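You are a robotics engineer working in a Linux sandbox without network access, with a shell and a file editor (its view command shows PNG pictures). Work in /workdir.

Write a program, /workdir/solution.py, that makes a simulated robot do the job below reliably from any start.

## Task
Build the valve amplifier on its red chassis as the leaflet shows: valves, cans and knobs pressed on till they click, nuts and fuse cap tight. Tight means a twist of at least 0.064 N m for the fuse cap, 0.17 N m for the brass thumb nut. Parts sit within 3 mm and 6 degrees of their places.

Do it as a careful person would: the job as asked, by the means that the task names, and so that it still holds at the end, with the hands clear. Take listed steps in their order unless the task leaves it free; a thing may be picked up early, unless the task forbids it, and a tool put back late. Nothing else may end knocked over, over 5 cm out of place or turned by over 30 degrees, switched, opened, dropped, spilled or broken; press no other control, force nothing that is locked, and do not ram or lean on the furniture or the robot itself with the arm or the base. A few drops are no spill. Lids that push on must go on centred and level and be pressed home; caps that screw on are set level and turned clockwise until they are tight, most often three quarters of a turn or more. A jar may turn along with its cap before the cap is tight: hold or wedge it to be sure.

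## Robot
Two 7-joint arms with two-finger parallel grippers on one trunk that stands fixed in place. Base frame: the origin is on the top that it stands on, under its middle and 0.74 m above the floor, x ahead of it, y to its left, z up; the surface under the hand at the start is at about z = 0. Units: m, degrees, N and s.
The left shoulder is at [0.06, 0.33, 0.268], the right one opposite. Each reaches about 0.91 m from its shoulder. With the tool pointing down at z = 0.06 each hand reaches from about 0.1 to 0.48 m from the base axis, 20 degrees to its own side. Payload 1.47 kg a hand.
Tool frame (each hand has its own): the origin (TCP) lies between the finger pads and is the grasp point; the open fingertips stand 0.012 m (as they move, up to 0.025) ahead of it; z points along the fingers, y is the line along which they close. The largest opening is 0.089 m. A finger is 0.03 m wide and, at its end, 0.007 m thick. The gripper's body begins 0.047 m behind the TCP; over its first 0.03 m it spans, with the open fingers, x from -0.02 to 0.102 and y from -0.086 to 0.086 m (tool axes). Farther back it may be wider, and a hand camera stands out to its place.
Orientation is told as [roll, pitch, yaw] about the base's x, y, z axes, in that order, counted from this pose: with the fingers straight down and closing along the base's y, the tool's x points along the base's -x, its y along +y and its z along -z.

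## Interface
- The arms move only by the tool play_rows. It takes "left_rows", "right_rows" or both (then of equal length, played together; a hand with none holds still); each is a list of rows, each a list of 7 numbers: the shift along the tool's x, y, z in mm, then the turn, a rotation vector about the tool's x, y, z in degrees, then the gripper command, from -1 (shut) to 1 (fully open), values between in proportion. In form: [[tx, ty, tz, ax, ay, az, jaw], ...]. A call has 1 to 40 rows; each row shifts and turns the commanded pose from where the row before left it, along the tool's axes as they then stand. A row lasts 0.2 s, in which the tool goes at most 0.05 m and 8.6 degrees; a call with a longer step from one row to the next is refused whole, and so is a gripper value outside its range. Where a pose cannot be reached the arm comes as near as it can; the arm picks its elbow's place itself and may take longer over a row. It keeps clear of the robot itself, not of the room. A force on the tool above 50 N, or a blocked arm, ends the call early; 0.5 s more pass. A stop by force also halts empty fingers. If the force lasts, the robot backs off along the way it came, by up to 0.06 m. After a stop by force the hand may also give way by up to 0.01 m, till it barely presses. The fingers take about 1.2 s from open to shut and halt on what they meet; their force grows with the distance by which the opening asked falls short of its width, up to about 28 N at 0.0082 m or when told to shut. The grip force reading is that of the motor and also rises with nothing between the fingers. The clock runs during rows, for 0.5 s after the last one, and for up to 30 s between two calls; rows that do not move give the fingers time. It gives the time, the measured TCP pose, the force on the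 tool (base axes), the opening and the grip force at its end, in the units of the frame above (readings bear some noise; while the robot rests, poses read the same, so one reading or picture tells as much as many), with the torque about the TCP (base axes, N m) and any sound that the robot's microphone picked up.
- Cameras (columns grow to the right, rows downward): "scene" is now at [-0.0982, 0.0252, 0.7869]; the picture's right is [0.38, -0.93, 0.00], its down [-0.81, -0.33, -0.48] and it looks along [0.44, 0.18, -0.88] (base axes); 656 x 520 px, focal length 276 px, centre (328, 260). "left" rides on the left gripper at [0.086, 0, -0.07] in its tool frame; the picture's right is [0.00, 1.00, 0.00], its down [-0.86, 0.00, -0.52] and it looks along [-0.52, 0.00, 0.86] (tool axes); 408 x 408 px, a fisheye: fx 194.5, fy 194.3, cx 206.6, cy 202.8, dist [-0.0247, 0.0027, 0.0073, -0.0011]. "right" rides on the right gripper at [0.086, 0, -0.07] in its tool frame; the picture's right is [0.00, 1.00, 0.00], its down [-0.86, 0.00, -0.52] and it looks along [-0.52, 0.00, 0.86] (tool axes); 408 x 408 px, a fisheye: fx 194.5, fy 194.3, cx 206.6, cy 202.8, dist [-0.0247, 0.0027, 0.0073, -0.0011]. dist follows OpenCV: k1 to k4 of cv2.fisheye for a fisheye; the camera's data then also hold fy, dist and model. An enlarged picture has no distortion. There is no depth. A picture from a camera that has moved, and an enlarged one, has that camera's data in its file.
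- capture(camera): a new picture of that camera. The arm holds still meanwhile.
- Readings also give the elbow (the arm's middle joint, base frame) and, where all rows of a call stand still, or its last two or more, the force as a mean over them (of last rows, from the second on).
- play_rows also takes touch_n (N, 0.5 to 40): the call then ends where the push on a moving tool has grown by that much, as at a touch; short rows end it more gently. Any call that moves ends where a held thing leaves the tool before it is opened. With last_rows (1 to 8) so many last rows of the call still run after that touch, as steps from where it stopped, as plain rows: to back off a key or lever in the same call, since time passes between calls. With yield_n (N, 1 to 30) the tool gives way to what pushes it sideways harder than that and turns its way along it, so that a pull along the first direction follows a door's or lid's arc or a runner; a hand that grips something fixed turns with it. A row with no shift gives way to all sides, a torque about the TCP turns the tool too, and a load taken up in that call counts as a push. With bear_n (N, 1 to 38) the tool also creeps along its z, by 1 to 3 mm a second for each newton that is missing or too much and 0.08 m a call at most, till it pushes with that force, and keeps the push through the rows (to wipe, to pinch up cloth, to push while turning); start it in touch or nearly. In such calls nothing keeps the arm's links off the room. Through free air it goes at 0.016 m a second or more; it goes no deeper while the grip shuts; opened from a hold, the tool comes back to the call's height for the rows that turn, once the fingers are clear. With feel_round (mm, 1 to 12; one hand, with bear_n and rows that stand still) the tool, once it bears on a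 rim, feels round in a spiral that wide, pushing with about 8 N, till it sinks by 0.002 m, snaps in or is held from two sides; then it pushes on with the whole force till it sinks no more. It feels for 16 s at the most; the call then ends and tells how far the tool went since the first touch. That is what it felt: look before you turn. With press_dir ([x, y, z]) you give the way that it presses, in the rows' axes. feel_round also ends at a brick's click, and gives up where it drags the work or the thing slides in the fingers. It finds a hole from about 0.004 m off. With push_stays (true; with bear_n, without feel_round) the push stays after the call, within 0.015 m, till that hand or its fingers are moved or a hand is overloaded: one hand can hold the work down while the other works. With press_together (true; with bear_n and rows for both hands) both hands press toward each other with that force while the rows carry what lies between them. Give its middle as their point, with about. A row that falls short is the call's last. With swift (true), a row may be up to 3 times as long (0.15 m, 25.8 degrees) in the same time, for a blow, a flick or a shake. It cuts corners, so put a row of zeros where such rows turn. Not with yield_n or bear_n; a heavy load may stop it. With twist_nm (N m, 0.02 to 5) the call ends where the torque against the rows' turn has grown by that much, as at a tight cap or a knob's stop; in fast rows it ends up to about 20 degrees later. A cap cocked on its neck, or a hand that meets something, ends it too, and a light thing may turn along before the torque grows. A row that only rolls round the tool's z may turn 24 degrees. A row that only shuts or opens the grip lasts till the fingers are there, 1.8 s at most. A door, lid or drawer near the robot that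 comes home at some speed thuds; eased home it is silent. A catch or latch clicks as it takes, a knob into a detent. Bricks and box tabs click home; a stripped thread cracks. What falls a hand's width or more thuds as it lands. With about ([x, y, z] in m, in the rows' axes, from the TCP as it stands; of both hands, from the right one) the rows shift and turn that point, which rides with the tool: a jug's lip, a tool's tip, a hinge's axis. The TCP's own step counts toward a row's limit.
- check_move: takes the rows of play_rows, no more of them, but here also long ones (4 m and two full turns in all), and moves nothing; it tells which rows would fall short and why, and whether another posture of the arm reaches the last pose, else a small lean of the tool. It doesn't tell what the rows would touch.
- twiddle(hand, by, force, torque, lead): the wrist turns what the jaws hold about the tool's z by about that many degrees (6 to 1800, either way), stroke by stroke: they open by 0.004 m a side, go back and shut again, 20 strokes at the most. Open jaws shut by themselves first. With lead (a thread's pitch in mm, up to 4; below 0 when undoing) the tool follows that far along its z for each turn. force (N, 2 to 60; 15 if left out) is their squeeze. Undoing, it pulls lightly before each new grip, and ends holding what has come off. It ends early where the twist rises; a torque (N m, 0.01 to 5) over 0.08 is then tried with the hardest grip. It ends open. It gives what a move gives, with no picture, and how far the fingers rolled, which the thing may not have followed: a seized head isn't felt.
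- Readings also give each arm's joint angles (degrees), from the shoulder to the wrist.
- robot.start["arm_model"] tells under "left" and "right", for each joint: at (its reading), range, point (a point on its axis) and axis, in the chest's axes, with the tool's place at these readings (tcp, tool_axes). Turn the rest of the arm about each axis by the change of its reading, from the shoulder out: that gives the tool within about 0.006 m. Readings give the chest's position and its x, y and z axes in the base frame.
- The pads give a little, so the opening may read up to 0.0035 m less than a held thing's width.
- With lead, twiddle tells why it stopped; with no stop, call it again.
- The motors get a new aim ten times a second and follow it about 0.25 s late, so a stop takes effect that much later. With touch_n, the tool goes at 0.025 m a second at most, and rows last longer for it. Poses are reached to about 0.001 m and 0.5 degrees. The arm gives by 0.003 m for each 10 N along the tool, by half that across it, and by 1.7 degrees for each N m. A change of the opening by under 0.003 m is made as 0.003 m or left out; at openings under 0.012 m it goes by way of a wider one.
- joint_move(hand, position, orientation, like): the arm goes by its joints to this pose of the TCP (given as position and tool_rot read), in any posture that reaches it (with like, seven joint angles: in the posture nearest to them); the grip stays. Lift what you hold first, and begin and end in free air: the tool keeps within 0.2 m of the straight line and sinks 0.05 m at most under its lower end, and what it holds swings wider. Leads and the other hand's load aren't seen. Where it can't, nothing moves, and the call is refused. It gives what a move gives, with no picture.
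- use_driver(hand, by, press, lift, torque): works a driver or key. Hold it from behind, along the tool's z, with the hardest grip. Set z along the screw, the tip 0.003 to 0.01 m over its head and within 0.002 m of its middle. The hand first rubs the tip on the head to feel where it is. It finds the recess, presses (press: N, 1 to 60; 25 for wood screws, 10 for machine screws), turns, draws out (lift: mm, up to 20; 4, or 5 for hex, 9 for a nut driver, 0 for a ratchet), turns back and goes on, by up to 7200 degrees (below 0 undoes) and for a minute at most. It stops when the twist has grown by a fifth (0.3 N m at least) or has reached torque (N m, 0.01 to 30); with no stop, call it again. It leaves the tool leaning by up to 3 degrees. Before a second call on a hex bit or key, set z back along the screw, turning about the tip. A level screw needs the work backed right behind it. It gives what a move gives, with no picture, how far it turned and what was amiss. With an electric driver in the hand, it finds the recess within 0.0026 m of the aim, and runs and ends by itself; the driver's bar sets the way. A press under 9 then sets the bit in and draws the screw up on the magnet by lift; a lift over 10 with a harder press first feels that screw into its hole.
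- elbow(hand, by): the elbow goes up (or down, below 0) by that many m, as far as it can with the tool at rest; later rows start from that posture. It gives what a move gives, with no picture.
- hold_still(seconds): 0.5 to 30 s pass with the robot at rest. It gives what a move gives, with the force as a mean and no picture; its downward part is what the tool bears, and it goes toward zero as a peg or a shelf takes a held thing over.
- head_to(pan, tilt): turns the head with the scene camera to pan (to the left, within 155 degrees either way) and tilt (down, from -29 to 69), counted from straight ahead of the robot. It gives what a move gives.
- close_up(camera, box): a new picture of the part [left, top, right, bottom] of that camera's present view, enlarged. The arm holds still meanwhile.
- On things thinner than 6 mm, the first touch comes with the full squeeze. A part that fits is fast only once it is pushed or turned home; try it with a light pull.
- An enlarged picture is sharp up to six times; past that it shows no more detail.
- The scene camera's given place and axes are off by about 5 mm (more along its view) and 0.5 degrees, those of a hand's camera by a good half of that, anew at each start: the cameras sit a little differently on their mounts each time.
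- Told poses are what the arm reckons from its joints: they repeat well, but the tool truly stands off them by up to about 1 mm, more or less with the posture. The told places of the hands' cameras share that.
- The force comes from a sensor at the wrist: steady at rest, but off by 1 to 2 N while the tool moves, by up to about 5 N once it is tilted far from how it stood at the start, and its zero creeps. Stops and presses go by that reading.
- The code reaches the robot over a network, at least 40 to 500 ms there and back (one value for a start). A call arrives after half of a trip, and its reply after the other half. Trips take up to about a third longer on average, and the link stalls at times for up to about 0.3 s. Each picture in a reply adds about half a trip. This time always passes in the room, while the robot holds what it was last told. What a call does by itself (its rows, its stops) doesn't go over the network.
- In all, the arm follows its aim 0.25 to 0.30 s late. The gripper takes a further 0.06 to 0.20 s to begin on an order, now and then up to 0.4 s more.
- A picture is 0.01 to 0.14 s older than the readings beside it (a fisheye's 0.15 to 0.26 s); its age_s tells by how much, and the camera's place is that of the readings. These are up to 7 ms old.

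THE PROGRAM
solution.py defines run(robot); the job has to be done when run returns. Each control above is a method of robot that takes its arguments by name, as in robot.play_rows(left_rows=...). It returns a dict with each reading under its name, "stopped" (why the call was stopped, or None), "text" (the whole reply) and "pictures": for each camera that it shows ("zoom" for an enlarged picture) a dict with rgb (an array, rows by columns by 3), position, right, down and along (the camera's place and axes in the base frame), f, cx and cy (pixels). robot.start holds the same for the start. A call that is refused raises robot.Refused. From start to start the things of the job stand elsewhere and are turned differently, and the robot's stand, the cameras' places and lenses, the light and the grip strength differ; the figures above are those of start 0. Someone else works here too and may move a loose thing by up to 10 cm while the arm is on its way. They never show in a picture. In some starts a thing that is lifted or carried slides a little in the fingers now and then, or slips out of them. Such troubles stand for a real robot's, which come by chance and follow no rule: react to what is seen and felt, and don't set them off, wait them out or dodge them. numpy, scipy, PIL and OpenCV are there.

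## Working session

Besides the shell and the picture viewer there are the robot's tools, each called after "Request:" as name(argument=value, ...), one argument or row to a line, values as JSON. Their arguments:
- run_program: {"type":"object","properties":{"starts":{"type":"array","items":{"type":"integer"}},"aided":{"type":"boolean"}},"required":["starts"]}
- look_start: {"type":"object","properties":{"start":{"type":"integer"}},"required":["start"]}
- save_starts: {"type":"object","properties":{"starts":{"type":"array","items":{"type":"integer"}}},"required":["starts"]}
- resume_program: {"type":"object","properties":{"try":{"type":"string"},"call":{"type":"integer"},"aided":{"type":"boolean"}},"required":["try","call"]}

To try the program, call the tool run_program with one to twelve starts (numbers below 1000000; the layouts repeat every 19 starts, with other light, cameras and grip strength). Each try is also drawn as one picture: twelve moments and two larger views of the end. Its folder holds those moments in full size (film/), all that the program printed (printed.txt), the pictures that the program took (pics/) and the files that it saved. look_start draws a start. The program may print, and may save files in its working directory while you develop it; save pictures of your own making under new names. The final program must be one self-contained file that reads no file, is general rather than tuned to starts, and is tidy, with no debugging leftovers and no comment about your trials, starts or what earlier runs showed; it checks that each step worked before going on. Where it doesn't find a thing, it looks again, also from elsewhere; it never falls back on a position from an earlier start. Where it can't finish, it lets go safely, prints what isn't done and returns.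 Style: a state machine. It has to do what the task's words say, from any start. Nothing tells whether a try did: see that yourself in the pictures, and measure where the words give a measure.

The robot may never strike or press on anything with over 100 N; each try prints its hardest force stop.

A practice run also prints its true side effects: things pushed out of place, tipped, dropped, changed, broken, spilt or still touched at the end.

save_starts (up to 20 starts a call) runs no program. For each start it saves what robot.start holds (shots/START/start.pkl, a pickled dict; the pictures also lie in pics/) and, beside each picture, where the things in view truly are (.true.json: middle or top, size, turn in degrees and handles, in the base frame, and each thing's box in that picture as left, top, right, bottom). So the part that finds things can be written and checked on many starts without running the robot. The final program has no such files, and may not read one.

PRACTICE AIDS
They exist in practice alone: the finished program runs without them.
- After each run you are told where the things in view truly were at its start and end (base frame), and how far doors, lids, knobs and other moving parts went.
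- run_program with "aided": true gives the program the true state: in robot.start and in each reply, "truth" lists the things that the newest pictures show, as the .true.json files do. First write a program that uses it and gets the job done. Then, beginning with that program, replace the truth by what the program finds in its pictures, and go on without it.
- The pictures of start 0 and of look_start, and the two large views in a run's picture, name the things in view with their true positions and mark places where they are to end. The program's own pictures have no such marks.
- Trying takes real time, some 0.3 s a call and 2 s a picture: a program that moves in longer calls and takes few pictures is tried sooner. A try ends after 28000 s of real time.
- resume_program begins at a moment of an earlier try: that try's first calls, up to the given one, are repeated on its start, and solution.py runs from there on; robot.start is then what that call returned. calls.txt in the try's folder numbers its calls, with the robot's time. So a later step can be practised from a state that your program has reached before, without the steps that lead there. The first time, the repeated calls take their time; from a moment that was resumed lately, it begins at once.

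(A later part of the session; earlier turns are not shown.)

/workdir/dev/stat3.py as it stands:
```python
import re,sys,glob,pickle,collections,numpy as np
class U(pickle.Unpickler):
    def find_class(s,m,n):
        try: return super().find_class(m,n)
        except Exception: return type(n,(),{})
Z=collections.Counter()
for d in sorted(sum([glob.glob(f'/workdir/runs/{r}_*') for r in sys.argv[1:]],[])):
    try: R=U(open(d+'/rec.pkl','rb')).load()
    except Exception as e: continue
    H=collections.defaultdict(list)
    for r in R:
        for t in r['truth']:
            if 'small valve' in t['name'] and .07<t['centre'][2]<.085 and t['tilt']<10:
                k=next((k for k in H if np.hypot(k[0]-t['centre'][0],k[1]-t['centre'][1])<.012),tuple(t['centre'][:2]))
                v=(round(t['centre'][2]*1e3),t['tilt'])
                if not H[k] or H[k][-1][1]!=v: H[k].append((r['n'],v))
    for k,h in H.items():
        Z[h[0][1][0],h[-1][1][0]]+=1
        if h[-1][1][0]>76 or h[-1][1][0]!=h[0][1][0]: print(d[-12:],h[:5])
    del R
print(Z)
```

```bash
cd /workdir/dev; cat src/30_parts.py; cat src/55_eyes.py; cat wrap.py mk.sh f.sh
```

```text
# ---------------------------------------------------------------------------------------------- the parts

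# ranges of lightness, yellowness and redness (see tones and likeness), counted from those of the wooden bench top
COLOURS = {"wood": ((-1.0, 9), (-0.15, 0.17), (-0.16, 0.09)), "mat": ((-2.6, -0.5), (-9, -0.46), (-0.3, 0.03)),
           "green": ((-9, 9), (-9, 0.0), (-9, -0.33)), "dark": ((-9, -1.05), (-0.54, 0.7), (-0.3, 0.14)),
           "steel": ((-1.1, 9), (-0.47, -0.15), (-0.1, 0.1)), "cream": ((-0.7, 9), (-0.38, -0.1), (-0.12, 0.04)),
           "brown": ((-1.3, 9), (-0.3, 9), (0.1, 0.33)), "brass": ((-9, 9), (0.14, 9), (-9, -0.07)),
           "red": ((-9, 9), (-9, 9), (0.25, 9))}
COLOUR_RANGES = np.array(list(COLOURS.values()), np.float32)
BOARD = 0.009   # the height of the boards that the parts are laid out on


def spread_over(weights, count):
    """Indices of that many samples, spread evenly by weight."""
    sums = np.cumsum(weights, dtype=float)
    return np.searchsorted(sums, (np.arange(count) + 0.5) / count * sums[-1])


@dataclass(frozen=True, eq=False)
class Round:
    """A kind of round part. Its profile runs from the middle of its foot to the middle of its top, each corner as
    (radius in mm, height in mm, colour of the face that ends there, whether the corner shows as a line)."""
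    name: str
    colour: str
    profile: tuple
    rests: tuple   # the tilts at which it may come to rest
    sure: float    # the agreement with the pictures from which it counts as found
    doubt: float = 0.0   # how much more it takes if it seems to stand on end, as then it looks like many a thing

    @cached_property
    def corners(self):
        corners = np.array([(0, 0)] + [corner[:2] for corner in self.profile]) * MM
        return corners - [0, corners[:, 1].max() / 2]

    @cached_property
    def radius(self):
        return self.corners[:, 0].max()

    @cached_property
    def length(self):
        return 2 * self.corners[:, 1].max()

    def radius_at(self, z):
        return np.interp(z, self.corners[:, 1] + 1e-7 * np.arange(len(self.corners)), self.corners[:, 0], -1, -1)

    def underside(self, axes):
        """For each axis, the lowest points of the profile's corners and the two flanks, counted from the centre."""
        down = unit(axes * axes[:, 2:] - UP)[:, None]
        flank = self.radius * np.cross(down, axes[:, None])
        return np.hstack([self.corners[:, :1] * down + self.corners[:, 1:] * axes[:, None], flank, -flank])

    def solids(self, centre, axis):
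        return [rod(centre + low * axis, centre + high * axis, max(a, b))
                for (a, low), (b, high) in itertools.pairwise(self.corners) if high - low > MM]

    def struck(self, points, direction):
        """Whether rays from the points pass through it."""
        path = points[:, None] + np.arange(0.5 * MM, self.length + self.radius, 0.7 * MM)[:, None] * direction
        return (np.hypot(path[..., 0], path[..., 1]) < self.radius_at(path[..., 2]) - 0.25 * MM).any(1)

    def aspect(self, slant):
        """Even samples of the lines and faces that show to an eye in the x-z plane, at the slant from the axis:
        points on the lines, the ways across them, which of them are outline, points on faces, their colours."""
        eye = rotation([0, slant, 0]) @ UP
        ring = heading(np.arange(1.0, 360, 2))
        steps = np.diff(self.corners, axis=0)
        normals = [n * ring - m * UP for m, n in unit(steps)]
        lines, faces = [], []
        for k, (_, _, colour, sharp) in enumerate(self.profile):
            radius, z = np.linspace(*self.corners[k:k + 2], 2 * int(np.linalg.norm(steps[k]) / MM) + 3)[1::2].T
            length = np.linalg.norm(steps[k]) / len(z)
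            points = radius[:, None, None] * ring + z[:, None, None] * UP
            facing = normals[k] @ eye
            if colour:
                area = radius[:, None] * length * np.maximum(facing, 0)
                faces.append(np.c_[area.ravel(), points.reshape(-1, 3), np.full(area.size, list(COLOURS).index(colour))])
            for j in np.flatnonzero((facing * np.roll(facing, 1) < 0)):
                tangent = unit(steps[k, 0] * ring[j] + steps[k, 1] * UP) * length
                lines.append(np.c_[points[:, j], np.tile([*tangent, *normals[k][j]], (len(z), 1))])
            if k + 1 < len(steps):
                beyond, (radius, z) = normals[k + 1] @ eye, self.corners[k + 1]
                shows = (facing * beyond < 0) | (bool(sharp) & (np.maximum(facing, beyond) > 0))
                lines.append(np.c_[radius * ring + z * UP, np.cross(UP, ring) * radius * np.radians(2),
                                   normals[k] + normals[k + 1]][shows])
        points, tangents, outward = np.split(np.vstack(lines), 3, 1)
        across = np.cross(tangents, eye)
        chosen = spread_over(np.linalg.norm(across, axis=1) * ~self.struck(points, eye), 72)
        points, across = points[chosen], unit(across[chosen] * np.sum(across * outward, 1)[chosen, None])
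        outline = ~self.struck(points + MM * across - self.radius * eye, eye) & ~self.struck(points + MM * across, -eye)
        faces = np.vstack(faces)
        faces = faces[spread_over(faces[:, 0], 401)]
        faces = faces[spread_over(~self.struck(faces[:, 1:4], eye), 48)]
        return np.float32(points), np.float32(across), outline, np.float32(faces[:, 1:4]), faces[:, 4].astype(int)

    @cached_property
    def aspects(self):
        return [np.array(column) for column in zip(*(self.aspect(slant) for slant in np.arange(2, 181, 4)))]

    def showing(self, axes, toward):
        """For each pose, its own axes and its aspect to an eye in the given direction."""
        slant = (angle_between(axes, toward) / 4.001).astype(int)
        return frame(axes, toward + 1e-6), [column[slant] for column in self.aspects]


@dataclass(frozen=True, eq=False)
class Plate:
    """A kind of flat thing, with its axis along its x. All in mm, and counted from its centre."""
    name: str
    colour: str
    size: tuple
    rim: float           # the width of its wooden rim
    holes: tuple = ()    # x, y, radius
    stands: tuple = ()   # x, y, radius, top
    blocks: tuple = ()   # x, y, length, width, top
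    sure: float = 1.3
    roll: float = 0.0    # degrees about its length
    rests = (90,)
    doubt = 0.0

    @property
    def length(self):
        return self.size[0] * MM

    @property
    def radius(self):
        return self.size[1] * MM / 2

    def underside(self, axes):
        return np.linspace(-0.4, 0.4, 5)[:, None] * self.length * axes[:, None] - self.size[2] * MM / 2 * UP

    def axes(self, axis):
        return frame(UP - axis * axis[..., 2:], axis) @ rotation([self.roll, 0, 0])

    def solids(self, centre, axis):
        axes = self.axes(axis)
        return ([Solid(centre, axes, np.array(self.size) * MM / 2)]
                + [rod(centre + axes @ [x, y, 0] * MM, centre + axes @ [x, y, top] * MM, radius * MM)
                   for x, y, radius, top in self.stands]
                + [Solid(centre + axes @ [x, y, top / 2] * MM, axes, np.array([*size, top]) * MM / 2)
                   for x, y, *size, top in self.blocks])

    @cached_property
    def aspect(self):
        half = np.array(self.size) / 2 - [self.rim, self.rim, 0]
        sides, ring = heading(np.arange(4) * 90.0), heading(np.arange(0, 360, 30.0))
        lines = [[*((side + along * np.cross(UP, side) + UP) * half), *side, 1] for side in sides
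                 for along in np.linspace(-0.9, 0.9, int(np.abs(np.cross(UP, side)) @ half / 5) + 4)]
        lines += [[*(radius * way + [x, y, top]), *way, 0] for way in ring
                  for x, y, radius, top in self.stands + tuple((*hole, half[2]) for hole in self.holes)]
        faces = [[x * half[0], y * half[1], half[2], list(COLOURS).index(self.colour)]
                 for x in np.linspace(-0.95, 0.95, 12) for y in (-0.8, -0.6, 0.6, 0.8)]
        faces += [[*(0.8 * radius * way + [x, y, top]), list(COLOURS).index("wood")]
                  for x, y, radius, top in self.stands for way in ring]
        lines, faces = np.float32(lines), np.float32(faces)
        return lines[:, :3] * MM, lines[:, 3:6], lines[:, 6] > 0, faces[:, :3] * MM, faces[:, 3].astype(int)

    def showing(self, axes, toward):
        """As for a round part. Where it has no rim, the outline of a side that faces the eye is its lower edge."""
        own, (points, across, outline, *faces) = self.axes(axes), self.aspect
        facing = outline & (self.rim == 0) & (np.einsum("ni,nij->nj", toward, own) @ across.T > 0)
        return own, (points - np.float32(facing[..., None] * self.size[2] * MM * UP), across, outline, *faces)


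def valve(name, base, radius, length):
    """A valve with a base that is 1.2 mm wider all round than its glass."""
    pins = (9.5, 0, "steel", 0), (9.5, 11.5, "steel", 0)
    foot = (radius, 11.5, base, 1), (radius, 28.5, base, 1), (radius - 1.2, 28.5, base, 0)
    glass = (radius - 1.2, length - 13.5, "dark", 0), (radius - 4, length - 6.5, "dark", 0), (0, length, "dark", 0)
    return Round(name, "dark", pins + foot + glass, (90, 0), 0.78, 0.15)


RECTIFIER = valve("rectifier", "brown", 14.7, 71)
POWER_VALVE = valve("power valve", "dark", 15.6, 83)
SMALL_VALVE = Round("small valve", "dark", ((6, 0, "steel", 0), (6, 7, "steel", 0), (10.3, 7, "dark", 1), (10.3, 44, "dark", 0),
                                            (7.5, 50, "dark", 0), (0, 56, "dark", 0)), (90, 0), 0.88, 0.5)
CAN = Round("screening can", "steel", ((12.5, 0, None, 1), (14.2, 0, None, 1), (14.2, 63, "steel", 1), (5.5, 63, None, 1),
                                       (0, 63, None, 0)), (90, 0, 180), 1.15, 0.15)
CAP = Round("fuse cap", "dark", ((7, 0, "dark", 1), (11, 0, None, 1), (11, 12, "dark", 0), (11.5, 12.5, "dark", 0),
                                 (11.5, 31, "dark", 0), (10.5, 32, "dark", 1), (0, 32, None, 0)), (90, 0, 180), 1.15)
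KNOB = Round("knob", "cream", ((3.3, 0, "dark", 1), (11.5, 0, "cream", 1), (11.5, 12, "cream", 0), (10.3, 19, "cream", 1),
                               (8.3, 19, "cream", 1), (0, 19, "steel", 0)), (0, 30, 90, 180), 1.2)
NUT = Round("thumb nut", "brass", ((3, 0, "dark", 1), (6, 0, "brass", 1), (6, 4, "brass", 0), (12, 4, "brass", 1),
                                   (12, 14, "brass", 1), (3, 14, "brass", 1), (0, 14, "dark", 0)), (0, 25, 50, 90, 180), 1.2)
FUSE = Round("fuse", "steel", ((3.1, 0, "steel", 1), (3.1, 6, "steel", 1), (3.1, 26, None, 1), (3.1, 32, "steel", 1),
                               (0, 32, "steel", 0)), (90, 0), 0.8)
GUARD = Plate("valve guard", "steel", (260, 38, 6), 0,
              holes=(*((27 * k, 0, 7.9) for k in range(-3, 4)), (-118, 0, 3.5), (118, 0, 3.5)))
VALVE_BOARD = Plate("valve board", "mat", (219, 263, 9), 6.5, blocks=((75, -84, 50, 8, 12.5), (75, 84, 50, 8, 12.5)),
                    stands=((-70, 80, 11, 17.5), (5, 80, 17.3, 17.5), (5, 0, 17.3, 17.5), (5, -80, 17.3, 17.5)))
CAN_BOARD = Plate("can board", "mat", (219, 209, 9), 6.5, stands=((0, 0, 13.7, 16.5), (0, -75, 13.7, 16.5)))
LEAD_BOARD = Plate("lead board", "steel", (251, 251, 9), 6.5, blocks=((0, 0, 200, 200, 12),), sure=1.0)
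BOARDS = (VALVE_BOARD, CAN_BOARD, LEAD_BOARD)


@dataclass(eq=False)
class Part:
    kind: Round | Plate
    centre: np.ndarray
    axis: np.ndarray   # from its foot to its top
    score: float = 0.0
    roll: float = 0.0  # of the guard, if it has fallen on something

    @property
    def shape(self):
        return replace(self.kind, roll=self.roll) if self.roll else self.kind

    def solids(self):
        return self.shape.solids(self.centre, self.axis)

    def skin(self, step=0.005):
        return np.vstack([solid.surface(step) for solid in self.solids()])

    def distance(self, points):
        return clearance(points, self.solids())
# ---------------------------------------------------------------------------------------------- looking round

SIDES = (np.array([0.25, -0.12, 0]), np.array([0.29, 0.5, 0]))
MIDDLE = np.array([0.28, 0.22, 0])
OUTSKIRTS = (np.array([0.25, -0.45, 0]), np.array([0.28, 0.8, 0]), np.array([0.1, 0.0, 0]))


def corners(middle, half):
    return middle + half * np.array([[-1, -1, 0], [-1, 1, 0], [1, -1, 0], [1, 1, 0]])


def nearer_hand(point):
    return "left" if point[1] > 0.17 else "right"


class Eyes:
    """Keeps the picture of the bench up to date by looking at it with the hand cameras."""

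    def __init__(self, rig, bench, mover):
        self.rig, self.bench, self.mover = rig, bench, mover

    def view(self, hand, middle, half):
        """A view of a level square, less what the robot, the leaflet and the amplifier hide of it."""
        rig, bench = self.rig, self.bench
        tiles = corners(middle, half / 2) if half > 0.15 else [middle]
        pictures = [rig.photograph(hand, corners(tile, half / np.sqrt(len(tiles)) + 0.005)) for tile in tiles]
        view = View(pictures, rig.cameras[hand], middle, half, np.clip(half / 200, 0.0003, 0.0007))
        for points in (*np.split(finger_points(rig.opening(hand)), 2), BODY_POINTS[BODY_POINTS[:, 0] < 0.04]):
            view.hide(placed(points, *rig.pose(hand)))
        arms = rig.arms[hand].links(rig.joints(hand))[:2] + rig.arms[OTHER[hand]].links(rig.joints(OTHER[hand]))
        for solid in bench.tall_solids() + [replace(link, half=link.half * [0.8, 0.8, 1]) for link in arms]:
            points = solid.surface(0.02)
            view.hide(points if solid is bench.leaflet else points[points[:, 2] > max(middle[2], (DECK - 1) * MM)])
        return view

    def views(self, middle, half, azimuth, slant, distance):
        """Two views of a level square from opposite sides."""
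        hand, views = nearer_hand(middle), []
        marks = np.vstack([middle, corners(middle, 0.6 * half)])
        if (self.rig.pose(hand)[0] - middle) @ heading(azimuth) < 0:
            azimuth += 180
        for side in (azimuth, azimuth + 180):
            self.mover.look_at(hand, marks, side, slant, distance, side if half > 0.15 else None)
            views.append(self.view(hand, middle, half))
        if half > 0.15:
            self.rig.cameras[hand].wood = np.mean([view.wood for view in views], 0)
        return views

    def survey(self, middle, half, kinds, azimuth=0):
        """Finds the parts of these kinds on a square of the bench or of the amplifier."""
        views = self.views(middle, half, azimuth, 16 if half > 0.15 else 24, max(2 * half, 0.27))
        if half > 0.15:
            self.bench.note_boards(Patch(views, middle, half))
        self.bench.note_parts(self.bench.patch(views, middle, half), kinds)

    def inspect(self, part):
        """A close look at both ends of a part. Gives the part as it is seen then, or None if it is not there."""
        half = part.kind.length / 2 + 0.025
        across_arm = bearing(part.centre - self.rig.arms[nearer_hand(part.centre)].foot) + 90
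        azimuth = bearing(part.axis) if abs(part.axis[2]) < 0.8 and part.kind is not GUARD else across_arm
        views = self.views(part.centre, min(half, 0.15), azimuth, 28, max(0.22, 2 * half))
        patch = self.bench.patch(views, part.centre, half)
        return self.bench.note_again(part, map(patch.settled, patch.candidates(part.kind, [part])))

    def find_chassis(self):
        """Looks for the red chassis from high up, and for the leaflet behind it; its dials tell how it is turned."""
        rig, bench = self.rig, self.bench
        bench.lost = True
        for middle, azimuth in itertools.product((MIDDLE, *SIDES), (180, 90)):
            hand = next((who for who in OTHER if len(self.mover.load[who])), "left" if middle[1] > 0.3 else "right")
            self.mover.look_at(hand, corners(middle, 0.1), azimuth, 15, 0.475, azimuth)
            ahead = middle + [0.05, 0, 0]
            view = View([rig.photograph(hand, corners(ahead + 0.04 * UP, 0.21))], rig.cameras[hand], ahead, 0.36, 0.001)
            bench.leaflet = bench.leaflet or find_leaflet(view)
            if bench.leaflet:
                view.hide(bench.leaflet.surface(0.05))
            for _, (x, y, _), yaw in Patch([view], middle, 0.2).rectangles("red", 0.27, 0.17, DECK * MM)[:2]:
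                guess = Chassis(x, y, yaw)
                if len(self.mover.load[hand]):
                    self.face_dials(hand, guess)
                sighting = self.sighting(hand, guess, np.arange(-6, 7, 2))
                if len(sighting[2]) >= 2:
                    chassis, miss = fit_chassis(guess, [sighting], rig.cameras, False)
                    if miss < 0.002:
                        bench.chassis, bench.lost = chassis, False
                        return sighting
        raise Setback("the chassis was not found")

    def sighting(self, hand, chassis, turns=(0,)):
        picture = self.rig.photograph(hand, chassis.dial_strip())
        return hand, picture, find_dials(picture, self.rig.cameras[hand].error, chassis, turns)

    def face_dials(self, hand, chassis):
        self.mover.look_at(hand, chassis.dial_marks(), chassis.yaw - 90, 12, 0.26, strict=16, field=40)

    def calibrate(self, hand, sightings):
        """Sees the dials from three sides, which tells where the camera truly sits on the hand."""
        marks = self.bench.chassis.dial_marks()
        outward = bearing(marks.mean(0) - self.rig.arms[hand].foot)
        for turn, slant, distance in ((-100, 5, 0.25), (0, 18, 0.33), (100, 5, 0.25)):
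            self.mover.look_at(hand, marks, outward + turn, slant, distance, outward + turn)
            sightings.append(self.sighting(hand, self.bench.chassis))
        if sum(len(dials) for _, _, dials in sightings[-3:]) < 6:
            raise Setback("the dials did not show")
        self.bench.chassis, miss = fit_chassis(self.bench.chassis, sightings, self.rig.cameras, True)
        if miss > 0.003:
            raise Setback("the chassis was moved while it was being measured")

    def check_chassis(self, hand):
        """Takes a new look at the dials, as the chassis stands loose."""
        bench = self.bench
        for _ in range(2):
            self.face_dials(hand, bench.chassis)
            sighting = self.sighting(hand, bench.chassis, (0, -2, 2))
            if len(sighting[2]) >= 2:
                seen, miss = fit_chassis(bench.chassis, [sighting], self.rig.cameras, False)
                if miss < 0.001:
                    bench.chassis, bench.lost = bench.chassis.updated(seen), False
                    return
            self.find_chassis()
        raise Setback("the dials did not show")

    def check_hold(self, hand, hold):
        """How the part lies in the fingers now, as the hand's own camera sees it; it may have slid or tipped."""
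        (p, R), camera, kind = self.rig.pose(hand), self.rig.cameras[hand], hold.kind
        centre, eye = p + R @ hold.centre, p + R @ camera.place
        if self.bench.hides(centre, eye):
            return hold
        half, axes = min(kind.length / 2 + kind.radius / 2, 0.045) + 0.012, frame(eye - centre, R[:, 1])
        view = View([self.rig.photograph(hand, corners(0, half) @ axes.T + centre)], camera, centre, half, half / 200, axes)
        changes = np.zeros((1, 3))
        for blur, step, counts, keep in ((1, 1, (8, 6, 3), 8), (0.5, 0.4, (2, 2, 2), 3), (0.3, 0.15, (2, 2, 2), 1)):
            around = np.stack(grid(*(np.arange(-count, count + 1) for count in counts)), 1) * step * [1.4, 1.4, 4]
            changes = (changes[:, None] + around).reshape(-1, 3)
            tried = hold.slipped(changes)
            scores = agreement(kind, p + tried.centre @ R.T, tried.axis @ R.T, [view], blur * MM, 0) - hold.toll(changes)
            changes = changes[np.argsort(-scores)[:keep]]
        return hold.slipped(changes[0]) if scores.max() > 0.26 and marked(changes[0]) else hold


# ---- development wrapper
import pickle as _pk, time as _tm, traceback as _tb, sys as _sys
np.set_printoptions(precision=1,suppress=True,linewidth=250)
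CFG={}
class _Stop(BaseException): pass
class _W:
    def __init__(s,robot):
        s._r=robot; s.start=robot.start; s.Refused=robot.Refused; s.n=0; s.f=open('log.txt','w'); s.t=0; s.rec=[]; s.truth=[]; s.tag=''; s.line=''; s.bad=0; s.turned=0
    def note(s,*a): print(f'   [{s.n}]',*a,file=s.f,flush=True)
    def __getattr__(s,name):
        def f(**kw):
            try: r=getattr(s._r,name)(**kw)
            except s._r.Refused as e: s.note('REFUSED',name,e); raise
            s.n+=1
            hs=[h for h in('left','right') if h+'_rows' in kw or kw.get('hand')==h]
            a={k:(len(v) if k.endswith('rows') and not isinstance(v,int) else np.round(v,2).tolist() if not isinstance(v,(str,bool)) else v) for k,v in kw.items() if k!='box'}
            ex=[l[:330].split('; the commanded')[0] for l in r['text'].split('\n') if not l.startswith(('left_','right_','time','chest','head pan','left joints','right joints'))]
            o=''
            if 'left_position' in r:
                s.t=r['time']
                for h in hs: o+=f" {h[0].upper()} {(np.array(r[h+'_position'])*1000).round(1).tolist()} {r[h+'_tool_rot']} F{r[h+'_ft_force']} T{r[h+'_wrist_torque']} w{r[h+'_grip_width']*1000:.1f}/{r[h+'_grip_force']} q{np.round(r[h+'_joint angles']).astype(int).tolist()}"
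            if name=='close_up':
                s.truth=r.get('truth',[]); j=s.job; h=kw['camera']
                s.rec.append(dict(n=s.n,tag=s.tag,hand=h,pic=r['pictures']['zoom'],pose=j.rig.pose(h),opening=j.rig.opening(h),truth=s.truth,error=j.rig.cameras[h].error,wood=j.rig.cameras[h].wood,
                    hold=j.hold and (j.hold.kind.name,j.hold.centre,j.hold.axis,j.hold.width),part=j.part and (j.part.kind.name,j.part.centre,j.part.axis),step=j.to_do and j.to_do[0].name))
            for w in('leant','out of reach','thud','crack'):
                if w in r['text'] and name!='check_move': s.line+=f' !{w}@{s.n}'
            print(s.n,f'{s.t:.1f}',name,' '.join(f'{k}={v}' for k,v in a.items()),o.replace(', ',','),*(ex if name!='close_up' else []),file=s.f,flush=True)
            if s.t>CFG.get('tmax',1500): raise _Stop()
            return r
        return f
_KEY={'rectifier':'rectifier','power valve':'power','small valve':'small','screening can':'screening can','fuse cap':'fuse cap','knob':'knob','thumb nut':'nut','fuse':'fuse','valve guard':'guard'}
def _true(part):
    T=[t for t in DEV.truth if _KEY[part.kind.name] in t['name'] and 'board' not in t['name'] and (part.kind is not FUSE or t['name']=='fuse')]
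    if not T: return ''
    t=min(T,key=lambda t:np.linalg.norm(t['centre']-part.centre)); return f" err{(part.centre-t['centre'])*1e3} tilt {angle_between(part.axis,UP):.0f}/{t['tilt']}"
def _hs(h): return 'end' if abs(h.axis[1])>.5 else f'phi{np.degrees(np.arctan2(h.axis[0],-h.axis[2])):.0f}[{h.pad_span()[0]*1e3:.0f},{h.pad_span()[1]*1e3:.0f}]x{h.centre[0]*1e3:.0f}'
def _tag(name,after=None):
    f=getattr(Eyes,name)
    def w(self,*a,**k):
        old=DEV.tag; DEV.tag=name
        try: r=f(self,*a,**k)
        finally: DEV.tag=old
        if after: after(self,r,*a)
        return r
    setattr(Eyes,name,w)
def _ch(self,r,*a):
    c=self.bench.chassis; t=[t for t in DEV.truth if 'chassis' in t['name']]
    DEV.note('CHASSIS',f'{c.x*1e3:.1f} {c.y*1e3:.1f} {wrap(c.yaw):.2f}',t and (t[0]['centre'],t[0]['yaw']),[(h,k.error*[1e3,1e3,1e3,1,1,1]) for h,k in self.rig.cameras.items()] if len(a)==2 else '')
_tag('inspect',lambda s,r,p: DEV.note('INSPECT',p.kind.name,p.centre*1e3,'->',r and f'{r.centre*1e3} {np.round(r.axis,2).tolist()} s{r.score:.2f}'+_true(r)))
_tag('check_hold',lambda s,r,h,hold: DEV.note('HOLD',_hs(hold),_true(hold.part(*s.rig.pose(h))),'->',_hs(r),_true(r.part(*s.rig.pose(h)))))
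_tag('survey',lambda s,r,*a: DEV.note('SURVEY',[(p.kind.name,np.round(p.centre*1e3).astype(int).tolist(),round(float(p.score),2)) for p in s.bench.loose]))
for _n in('check_chassis','calibrate','find_chassis'): _tag(_n,_ch)
def _state(name):
    f=getattr(Job,name)
    def w(self):
        DEV.job=self; t=_tm.process_time(); n=len(self.to_do); nm=n and self.to_do[0].name; DEV.note('==',name.upper(),self.to_do[0].name if self.to_do else '')
        try: nxt=f(self)
        except Setback as e:
            DEV.note('SETBACK',e); DEV.line+=f' X{name}@{DEV.n}'; DEV.bad+=1
            if DEV.bad>CFG.get('bad',99): print(e); raise _Stop()
            raise
        o=''
        if name in('pick','pass_over') and self.hold: o=f' {self.hand[0].upper()} {_hs(self.hold)}'; DEV.note(o)
        if name in('put_down','clear_way','search','drag'): DEV.line+=' '+name
        DEV.note(f'cpu {_tm.process_time()-t:.1f}')
        if len(self.to_do)<n:
            if DEV.line: print(f'{nm} t={DEV.t:.0f}{DEV.line}')
            DEV.line=''
        if name=='survey' and 'steps' in CFG:
            k=CFG['steps']; k=k(self) if callable(k) else k; self.to_do=[LEAFLET[i] for i in k]; self.bench.fitted=[LEAFLET[i] for i in CFG.get('virtual',[])]
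        return nxt
    setattr(Job,name,w)
for _s in list(State)[:-1]: _state(_s.name.lower())
_wu=Job.winds_up
def _winds(self,hold,angle,twist):
    r=_wu(self,hold,angle,twist); DEV.note('WINDS',r,f'{self.twist(hold)-twist+self.planner.step.twist:.2f} after {DEV.turned:.0f}'); 
    if r: DEV.line+=f' tight{self.twist(hold)-twist+self.planner.step.twist:.2f}@{DEV.turned:.0f}'; DEV.turned=0
    return r
Job.winds_up=_winds
_sb=Job.swing_back
def _swb(self,*a):
    r=_sb(self,*a); DEV.turned+=r[1]; return r
Job.swing_back=_swb
_ri=Rig.__init__
def _rinit(self,robot):
    if 'start' not in CFG or robot.start.get('time',1)==0: return _ri(self,robot)
    now=robot.start; robot.start=CFG['start']
    for p in robot.start['pictures'].values(): p['rgb']=np.zeros((408,408,3))
    _ri(self,robot); self.reading=now; self.jaws={h:self.opening(h) for h in OTHER}
Rig.__init__=_rinit
_run=run
def run(robot):
    global DEV
    DEV=_W(robot); t0=_tm.time()
    try: _run(DEV)
    except _Stop: print('dev stop')
    except Exception: print(_tb.format_exc()[-900:])
    print(f'end t={DEV.t:.0f} calls={DEV.n} real={_tm.time()-t0:.0f} cpu={_tm.process_time():.0f}',DEV.line)
    if CFG.get('rec',1): _pk.dump(DEV.rec,open('rec.pkl','wb'))
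# usage: mk.sh 'CFG.update(...)'  -> dev build;  mk.sh final -> clean build
cd /workdir/dev
if [ "$1" = final ]; then cat src/*.py > ../solution.py; else (cat src/*.py wrap.py; echo "$1") > ../solution.py; fi
python -c "import ast;ast.parse(open('/workdir/solution.py').read())" && wc -l ../solution.py
f () 
{ 
    awk -v a=$2 -v b=$3 '{n=$1; gsub(/[\[\]]/,"",n); if (n+0>=a && n+0<=b) print}' $1/log.txt | grep -v "cpu " | sed 's/play_rows //; s/press_dir=\[[^]]*\]//; s/stopped in row \([0-9]*\) ([a-z]* hand):/STOP\1/; s/_rows//g' | cut -c1-${4:-230}
}
```

```bash
cd /workdir/dev; sed -n 248,308p src/60_plan.py; ls ../runs | tail -30; cat exp1.py | head -70
```

```text
            for hand in np.unique(hands[rows]):
                own = rows[hands[rows] == hand]
                extra[hands[rows] == hand] = self.strain(hand, p[own], R[own], openings[own], solids[hand])
            return extra

        for i, _ in best_of(cost, p, R, strain):
            yield str(hands[i]), holds[index[i]], openings[i], (p[i], R[i])

    def drags(self, part):
        """Yields (hand, pose, shift) for drawing the part toward open ground with the shut fingertips on its top."""
        skin, shifts = part.skin(), 0.04 * heading(np.arange(0, 360, 20.0))
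        walls = [solid for solid in self.bench.solids(part) if solid.top > skin[:, 2].min() + 0.003]
        rooms = clearance(np.linspace(0, shifts, 6)[:, :, None] + skin, walls).min(2)
        free = (rooms.min(0) > min(0, rooms[0, 0] - MM)) & (rooms[0] > -0.004)
        way, yaw, lean = grid(np.flatnonzero(free), np.arange(0, 360, 30.0), [-25, 0, 25])
        R = pointing_down(yaw) @ rotation(lean[:, None] * [1, 0, 0])
        p = np.r_[part.centre[:2], skin[:, 2].max()] - tip_depth(0) * R[:, :, 2]
        cost = leaning(R) - 60 * np.minimum(rooms[-1, way], 0.04) + self.staleness(p, R)
        for hand in sorted(OTHER, key=lambda hand: hand != nearer_hand(part.centre)):
            solids = self.mover.obstacles(hand, part, part.centre)

            def strain(rows):
                return sum(self.strain(hand, p[rows] + share * shifts[way[rows]], R[rows], 0.0 * rows, solids) for share in (0, 0.5, 1))

            for i, _ in itertools.islice(best_of(cost, p, R, strain), 5):
                yield hand, (p[i], R[i]), shifts[way[i]]

    def handovers(self, hand, hold):
        """Yields the other hand's hold and both hands' poses for passing the part on in the air, the best first."""
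        costs = self.passing_costs(hand, hold[None])[0]
        taker, other = self.holds[costs.argmin()], OTHER[hand]
        points = {hand: hand_points(hold.width + RELEASE), other: hand_points(taker.width + 0.024)}
        own = cKDTree(placed(points[hand], *hold.tool_pose(np.zeros(3), np.eye(3))))
        turns = [turn for turn in (90, 270, 0, 180) if own.query(
            placed(points[other], *taker.tool_pose(np.zeros(3), rotation(turn * UP)))[np.abs(points[other][:, 2]) > 0.026])[0].min() > 0.008]
        y, swing, rise, roll, turn = grid([-0.06, 0.03], [-30, 0, 30], [0, 20, 45, 70], np.arange(0, 360, 15.0), turns)
        toward = heading(np.sign(self.rig.arms[other].foot[1]) * 90 + swing)
        axis = toward * np.cos(np.radians(rise))[:, None] + UP * np.sin(np.radians(rise))[:, None]
        axes = frame(axis) @ rotation(roll[:, None] * UP)
        centres = np.c_[np.interp(rise, [0, 45], [0.35, 0.31]), y, 0.25 + 0 * y]
        poses = {hand: hold.tool_pose(centres, axes), other: taker.tool_pose(centres, axes @ rotation(turn[:, None] * UP))}
        cost = 0.5 * (turn % 180 == 0) + np.abs(swing) / 150 + sum(0.2 * leaning(R, 100) for _, R in poses.values())
        solids = self.bench.solids()

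        def strain(rows):
            return sum(shortfall(self.rig.arms[who].solve(p[rows], R[rows])[1] / 2)
                       + crowding(room(points[who], p[rows], R[rows], solids, 0.03) - 0.01, 0.02) for who, (p, R) in poses.items())

        for i, _ in best_of(cost, *poses[hand], strain):
            yield taker, {who: (p[i], R[i]) for who, (p, R) in poses.items()}

    def resting_places(self, hand, hold):
        """Yields poses in which to set the part down on the bench or on a mat, where both hands can get at it if may be;
        failing that, back where it came from."""
        kind, solids = hold.kind, self.mover.obstacles(hand)
        x, y = grid(np.arange(0.16, 0.5, 0.02), np.arange(-0.3, 0.7, 0.02))
        spots = np.c_[x, y, 0 * x]
        mats = [board.solids()[0] for board in self.bench.boards.values() if board.kind is not LEAD_BOARD]
        from_edges = np.array([replace(mat, half=mat.half + UP).distance(spots) for mat in mats] + [x + 1])
        spots[:, 2] = BOARD * (from_edges.min(0) < 0)
        others = [solid for solid in solids if not any(np.array_equal(solid.centre, mat.centre) for mat in mats)]
030_start129
030_start130
030_start131
030_start132
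030_start136
030_start137
030_start138
030_start139
032_start126
033_start126
034_start126
035_start127
035_start129
035_start137
036_start304
036_start305
036_start306
036_start307
036_start308
036_start311
036_start312
036_start313
036_start314
036_start315
036_start316
036_start317
037_start305
037_start308
037_start311
037_start316
CFG.update(bad=3,tmax=600,steps=[3,5],rec=0)
_chm=Job.clicks_home
def _z(self):
    self.rig.photograph(self.hand,corners(self.bench.seated(self.planner.step).centre,0.03))
    c=self.bench.seated(self.planner.step).centre
    t=min([t for t in DEV.truth if 'small' in t['name']] or [None],key=lambda t:t and np.linalg.norm(t['centre']-c)); return t and (t['centre'][2],t['tilt'])
def _chm2(self):
    r=_chm(self); rig,h=self.rig,self.hand
    if r and self.planner.step.kind is SMALL_VALVE and CFG.get('pull',1):
        self.press(2,[rig.row(h)]*4); z0=rig.pose(h)[0][2]
        for n in (2,4,6,9):
            o=''
            for k in range(n):
                rig.play(h,[rig.row(h,0.001*UP@rig.pose(h)[1])]+[rig.row(h)]*2); o+=f' {(rig.pose(h)[0][2]-z0)*1e3:.1f}:{rig.force(h)[2]:.1f}'
            z=_z(self); rig.clicked=False; self.press(25,[rig.row(h)]*6); c=rig.clicked; self.press(2,[rig.row(h)]*4)
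            print('pull',o,z,'click again' if c else '',_z(self))
    return r
Job.clicks_home=_chm2
_pr=Job.press
def _press(self,force,rows,**o):
    rig,h,step=self.rig,self.hand,self.planner.step
    if step.kind is CAN and 'feel_round' in o:
        aim,R=self.hold.aimed(rig.pose(h)[1],self.bench.seated(step)); a0=aim.copy()
        self.mover.feel_way(h,(aim+0.014*UP,R))
        for k in range(10):
            rig.follow(h,[(aim+0.014*UP,R)]*5); F0,T0=rig.force(h),rig.torque(h)
            rig.move(h,aim+0.002*UP,R,step=0.002,touch_n=5)
            rig.play(h,[rig.row(h)]*4)
            if self.above_seat()<0.006: print('in after',k,f'{self.above_seat()*1e3:.1f}'); break
            F,T=rig.force(h)-F0,rig.torque(h)-T0
            part=self.hold.part(*rig.pose(h)); foot=part.centre-part.axis*part.kind.length/2-rig.pose(h)[0]
            M=T-np.cross(foot,F); c=np.array([-M[1],M[0],0])/max(F[2],1)
            print(k,'at',(rig.pose(h)[0]-a0)*1e3,'aim',(aim-a0)[:2]*1e3,'F',F,'c',c[:2]*1e3)
            aim=aim+0.0007*unit(c)
        return _pr(self,30,[rig.row(h)]*5)
    return _pr(self,force,rows,**o)
Job.press=_press
```

```bash
cd /workdir/runs; cat ../dev/stat2.py | head -30; K=can python ../dev/stat2.py 030 036 | cut -c1-150 | head -60; python ../dev/stat3.py 030 036 | cut -c1-150 | head -30
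```

```text
import re,sys,glob,collections
import numpy as np
C=collections.defaultdict(list)
for d in sorted(sum([glob.glob(f'/workdir/runs/{r}_*') for r in sys.argv[1:]],[])):
    L=open(d+'/log.txt').read().split('\n'); st=hold=None
    for i,l in enumerate(L):
        m=re.search(r'== (\w+) (.*)',l)
        if m: st=re.sub(r'(first|second|middle|left|right) ','',m[2])
        if 'HOLD' in l: hold=l.split('->')[1].strip()
        if 'feel_round' in l:
            w=re.search(r'first touch: \[([^\]]*)\]',l); w=np.array([float(v) for v in w[1].split(',')])*1e3 if w else np.zeros(3)
            dt=float(l.split()[1])-float([x for x in L[:i] if x[0].isdigit()][-1].split()[1])
            z=lambda l: float(re.search(r' [LR] \[([^\]]*)\]',l)[1].split(',')[2])
            nx=L[i+1] if 'bear_n=38' in L[i+1] else ''
            bad=any('SETBACK' in x for x in L[i:i+6])
            C[st].append((d[-12:].replace('_start',':'),l.split()[0],hold,'snap' in l,'sank' in l,round(dt),w.round(1).tolist(),z(l),nx and (z(nx),'snap' in nx),bad))
for k,v in C.items():
    print('==',k,len(v),'snap at once',sum(x[3] for x in v),'mean s',np.mean([x[5] for x in v]).round(),'went z',np.percentile([x[6][2] for x in v if not x[-1]],[5,50,95]).round(1))
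    for x in v:
        if x[-1] or x[-2]: print('  ',*x)
import os
if os.environ.get('K'):
    print('#####')
    for x in sorted(C[os.environ['K']],key=lambda x:x[6][2]): print(x[0],x[1],x[2].split()[0],re.sub(r'\s+',' ',x[2].split('err')[-1]).replace('tilt ',''),'snap'*x[3],'sank'*x[4],x[5],x[6],x[7])
== rectifier 24 snap at once 22 mean s 5.0 went z [-11.2  -8.1  -4.5]
   030:126 85 phi0[7,44]x-0  err[-0.3  0.5 -0.3] tilt 0/1 False False 18 [-1.9, -0.1, -3.9] 117.5 (109.6, True) False
   036:307 87 phi0[7,44]x-0  err[ 0.6 -0.2  0.1] tilt 0/1 False False 18 [0.7, 1.2, -4.0] 117.9 (109.3, True) False
== power valve 48 snap at once 47 mean s 5.0 went z [-11.1  -8.2  -7.2]
   036:307 124 phi0[2,39]x-1  err[-0.4 -0.1  0.3] tilt 0/0 False False 18 [3.5, 3.0, -3.9] 118.2 (108.4, True) False
== small valve 47 snap at once 42 mean s 8.0 went z [-7.7 -6.4 -4.1]
   030:124 230 phi0[8,45]x-0  err[-0.4 -0.4  0.4] tilt 0/1 False False 18 [0.0, -0.7, -2.8] 112.1 (96.3, True) False
   030:127 193 phi-0[2,39]x-1  err[-0.5  0.5  1.2] tilt 0/1 False False 18 [2.0, -3.2, -3.8] 105.8 (94.0, True) False
   030:138 167 phi0[3,40]x-0  err[0.7 0.1 1.7] tilt 0/1 False False 18 [-2.3, 0.9, -3.9] 106.1 (89.2, True) False
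   036:306 224 phi-0[6,43]x1  err[-0.6  0.7  0.4] tilt 0/1 False False 18 [-5.3, 2.6, -4.8] 108.0 (96.7, False) False
   036:307 186 phi-0[1,38]x0  err[-0.6 -0.7  0.7] tilt 0/0 False False 18 [-3.2, 3.7, -4.0] 104.1 (97.5, False) True
== can 48 snap at once 40 mean s 12.0 went z [-15.   -9.4  -1.3]
   030:128 290 phi-1[8,46]x0  err[ 0.2  0.1 -0.5] tilt 0/1 False False 21 [-1.7, 2.5, -1.2] 108.9 (72.9, True) False
   030:137 273 phi0[6,43]x0  err[ 1.  -0.9  0.6] tilt 0/0 False False 21 [2.2, 0.1, -0.6] 109.2 (76.6, True) False
   036:304 280 phi30[8,55]x-11  err[ 0.1 -0.3 -0.4] tilt 0/1 False False 22 [0.2, 3.2, -2.2] 112.7 (95.9, True) False
   036:308 286 phi0[5,42]x-1  err[ 0.  -0.   0.1] tilt 0/0 False False 20 [-1.2, 1.3, -1.5] 114.0 (106.3, False) True
   036:308 298 phi2[-4,34]x-1  err[1.1 0.1 0. ] tilt 2/2 False False 21 [-0.9, -3.0, -10.9] 95.3 (71.4, True) False
   036:312 246 phi45[15,63]x-20  err[-0.  -0.8  0.2] tilt 0/1 False True 22 [-11.4, -5.6, -16.0] 113.1 (109.5, False) True
   036:312 258 phi45[15,63]x-20  err[ -2.6  -0.8 -10.7] tilt 0/7 False True 6 [1.3, 2.8, -49.4] 116.6 (104.6, True) False
   036:313 294 phi-0[7,44]x0  err[-0.2  0.2 -0.1] tilt 0/1 False False 21 [-0.4, 1.6, -0.4] 110.6 (74.2, True) False
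== guard 23 snap at once 0 mean s 9.0 went z [-18.1  -0.5  -0. ]
   030:128 313 phi90[-15,15]x0  err[-0.3  0.4 -0.5] tilt 90/0 False True 3 [0.0, -0.5, -7.1] 163.2  True
== nut 32 snap at once 0 mean s 7.0 went z [-6.2 -5.9 -0.1]
== fuse 23 snap at once 0 mean s 10.0 went z [-14.  -13.8  -0.1]
   036:307 564 phi-0[4,41]x1  err[-0.6  0.7  0.5] tilt 0/1 False True 6 [-1.0, -1.4, -20.4] 83.7  True
   036:307 577 phi-0[4,41]x1  err[ 0.1 -0.2 -5.8] tilt 0/1 False True 5 [-1.9, -1.7, -13.9] 83.6  True
   036:307 590 phi-0[4,41]x1  err[ 0.2 -0.1 -6.5] tilt 0/0 False True 10 [-1.2, -1.5, 0.0] 83.9  True
== fuse cap 28 snap at once 0 mean s 11.0 went z [-5.9 -5.6  0.2]
   036:308 662 phi0[5,42]x-1  err[-0.3  0.3 -2.3] tilt 0/1 False False 18 [-0.8, 0.4, -0.4] 102.4  True
   036:311 612 phi-0[4,41]x-0  err[-0.2  0.9 -0.2] tilt 0/1 False False 17 [-1.9, 0.1, -2.4] 101.7  True
   036:312 589 phi-0[2,39]x0  err[-0.4 -0.2 -0.2] tilt 0/1 False False 17 [-0.6, -0.1, -0.4] 101.2  True
   036:312 601 phi-0[2,39]x0  err[-0.2 -0.  -0.3] tilt 0/0 False False 18 [2.1, -6.2, -0.6] 100.5  True
   036:312 613 phi-8[-1,40]x2  err[-0.4  0.1 -0.2] tilt 0/1 False False 17 [3.2, -2.8, -0.5] 100.8  True
   036:317 733 phi0[1,38]x0  err[-0.6 -1.3  0.3] tilt 0/1 False False 18 [-1.0, -1.1, -2.5] 99.4  True
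== knob 66 snap at once 64 mean s 6.0 went z [-19.2 -14.8  -1.7]
   030:124 895 phi0[-0,37]x-0  err[-0.5  1.  -1.6] tilt 0/3 False True 11 [2.8, 1.5, -7.6] 84.3 (83.5, False) False
   036:317 918 phi0[-8,29]x1  err[-0.5 -1.2  0. ] tilt 0/0 False True 4 [-0.6, -0.9, -15.3] 70.1 (70.0, False) True
#####
036:312 258 phi45[15,63]x-20 [ -2.6 -0.8 -10.7] 0/7  sank 6 [1.3, 2.8, -49.4] 116.6
036:312 281 phi45[12,59]x-15 [-1.5 -0.7 -0.5] 0/1 snap sank 8 [-0.3, -0.9, -17.7] 107.9
036:312 246 phi45[15,63]x-20 [-0. -0.8 0.2] 0/1  sank 22 [-11.4, -5.6, -16.0] 113.1
036:311 328 phi-0[6,43]x0 [ 0.9 -0.2 0.7] 0/1 snap sank 11 [-2.6, -0.7, -15.1] 103.6
036:306 300 phi-0[21,58]x1 [-0.7 1.3 0.4] 0/1 snap sank 9 [-1.2, 0.9, -14.8] 117.8
036:311 274 phi-0[6,43]x-0 [-1.2 1.2 0.6] 0/1 snap sank 12 [-4.1, 1.1, -13.8] 103.9
030:129 305 phi0[7,44]x-0 [ 0.7 0.1 -0.1] 0/1 snap sank 10 [-2.1, 0.0, -13.6] 104.0
030:131 276 phi0[17,54]x-1 [0.4 0.1 1.2] 0/0 snap sank 9 [0.1, -1.5, -12.3] 115.4
030:132 250 phi0[17,54]x-0 [ 0.3 -0. 1.3] 0/0 snap sank 10 [1.5, -1.2, -12.1] 116.9
030:127 312 phi-0[7,44]x0 [-0.4 0.2 0.4] 0/0 snap sank 10 [-2.8, -0.2, -11.7] 105.7
036:305 292 phi0[10,48]x-0 [-1.7 1.1 -2.7] 0/4 snap sank 22 [-0.8, 0.7, -11.3] 107.7
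036:304 257 phi0[17,54]x-0 [ 0.8 -1.3 -2. ] 0/0 snap sank 18 [3.7, 0.7, -11.1] 114.9
036:308 298 phi2[-4,34]x-1 [1.1 0.1 0. ] 2/2   21 [-0.9, -3.0, -10.9] 95.3
030:139 257 phi-0[2,39]x0 [ 0.7 1.7 -0.2] 0/0 snap sank 22 [0.9, 3.0, -10.8] 102.6
036:307 313 phi0[-5,32]x0 [-0.7 0.5 0.6] 1/2 snap sank 16 [-1.3, -1.7, -10.8] 96.1
030:124 266 phi0[11,48]x-0 [ 0.4 -0.2 0.1] 0/0 snap sank 9 [1.6, 1.2, -10.7] 111.1
030:139 294 phi0[8,45]x-0 [0.1 0.6 0.6] 0/0 snap sank 9 [1.8, 2.1, -10.7] 108.4
036:305 255 phi-0[21,58]x-0 [-0.2 0.4 0.7] 0/1 snap sank 11 [-0.5, 1.9, -10.5] 121.6
030:129 270 phi-0[17,54]x0 [-0.6 0.7 -0.8] 0/1 snap sank 12 [-3.6, -0.4, -10.3] 116.8
036:317 439 phi0[8,45]x-0 [-0.2 -0.1 -1.8] 0/1 snap sank 12 [-0.9, -1.3, -10.3] 107.2
030:137 238 phi0[2,39]x-0 [ 0.1 -1.6 0.4] 0/0 snap sank 9 [1.5, -0.6, -10.1] 102.5
030:128 254 phi0[6,43]x0 [ 0.4 -0.8 1.8] 0/1 snap sank 10 [-1.4, 2.8, -9.6] 108.5
030_start129 [(207, (75, 0)), (277, (76, 0))]
030_start139 [(191, (75, 0)), (265, (76, 3)), (717, (76, 2))]
036_start304 [(174, (75, 0)), (264, (76, 1))]
036_start305 [(227, (75, 0)), (297, (76, 2)), (687, (76, 1))]
036_start307 [(247, (75, 0)), (318, (76, 0))]
036_start308 [(222, (75, 2)), (290, (77, 3)), (305, (78, 3)), (599, (78, 2))]
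036_start311 [(209, (75, 1)), (282, (76, 2)), (729, (76, 1))]
036_start316 [(194, (75, 0)), (267, (76, 2)), (512, (76, 1))]
Counter({(75, 75): 36, (75, 76): 7, (76, 76): 2, (75, 78): 1})
```

```bash
cd /workdir/runs; . ../dev/f.sh; grep -n "SETBACK" 036_start317/log.txt | head -20 | cut -c1-130; grep "SETBACK" 036_start314/log.txt | head -5 | cut -c1-130
```

```text
226:   [158] SETBACK the fingers met something on their way to the part
247:   [168] SETBACK the fingers cannot get at the small valve
324:   [216] SETBACK the fingers met something on their way to the part
352:   [233] SETBACK the fingers cannot get at the small valve
376:   [248] SETBACK the part has slipped
546:   [355] SETBACK the fingers met something on their way to the part
1086:   [734] SETBACK the part did not go home
1328:   [920] SETBACK the part did not go home
1337:   [922] SETBACK found nowhere to put the part down
1346:   [924] SETBACK found nowhere to put the part down
1355:   [926] SETBACK found nowhere to put the part down
1363:   [927] SETBACK found nowhere to put the part down
1371:   [928] SETBACK found nowhere to put the part down
1379:   [929] SETBACK found nowhere to put the part down
1387:   [930] SETBACK found nowhere to put the part down
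   [158] SETBACK the fingers did not close on the part as they should
   [168] SETBACK the left hand did not get there: out of reach
   [191] SETBACK found nowhere to look from
   [205] SETBACK found nowhere to look from
   [219] SETBACK found nowhere to look from
```

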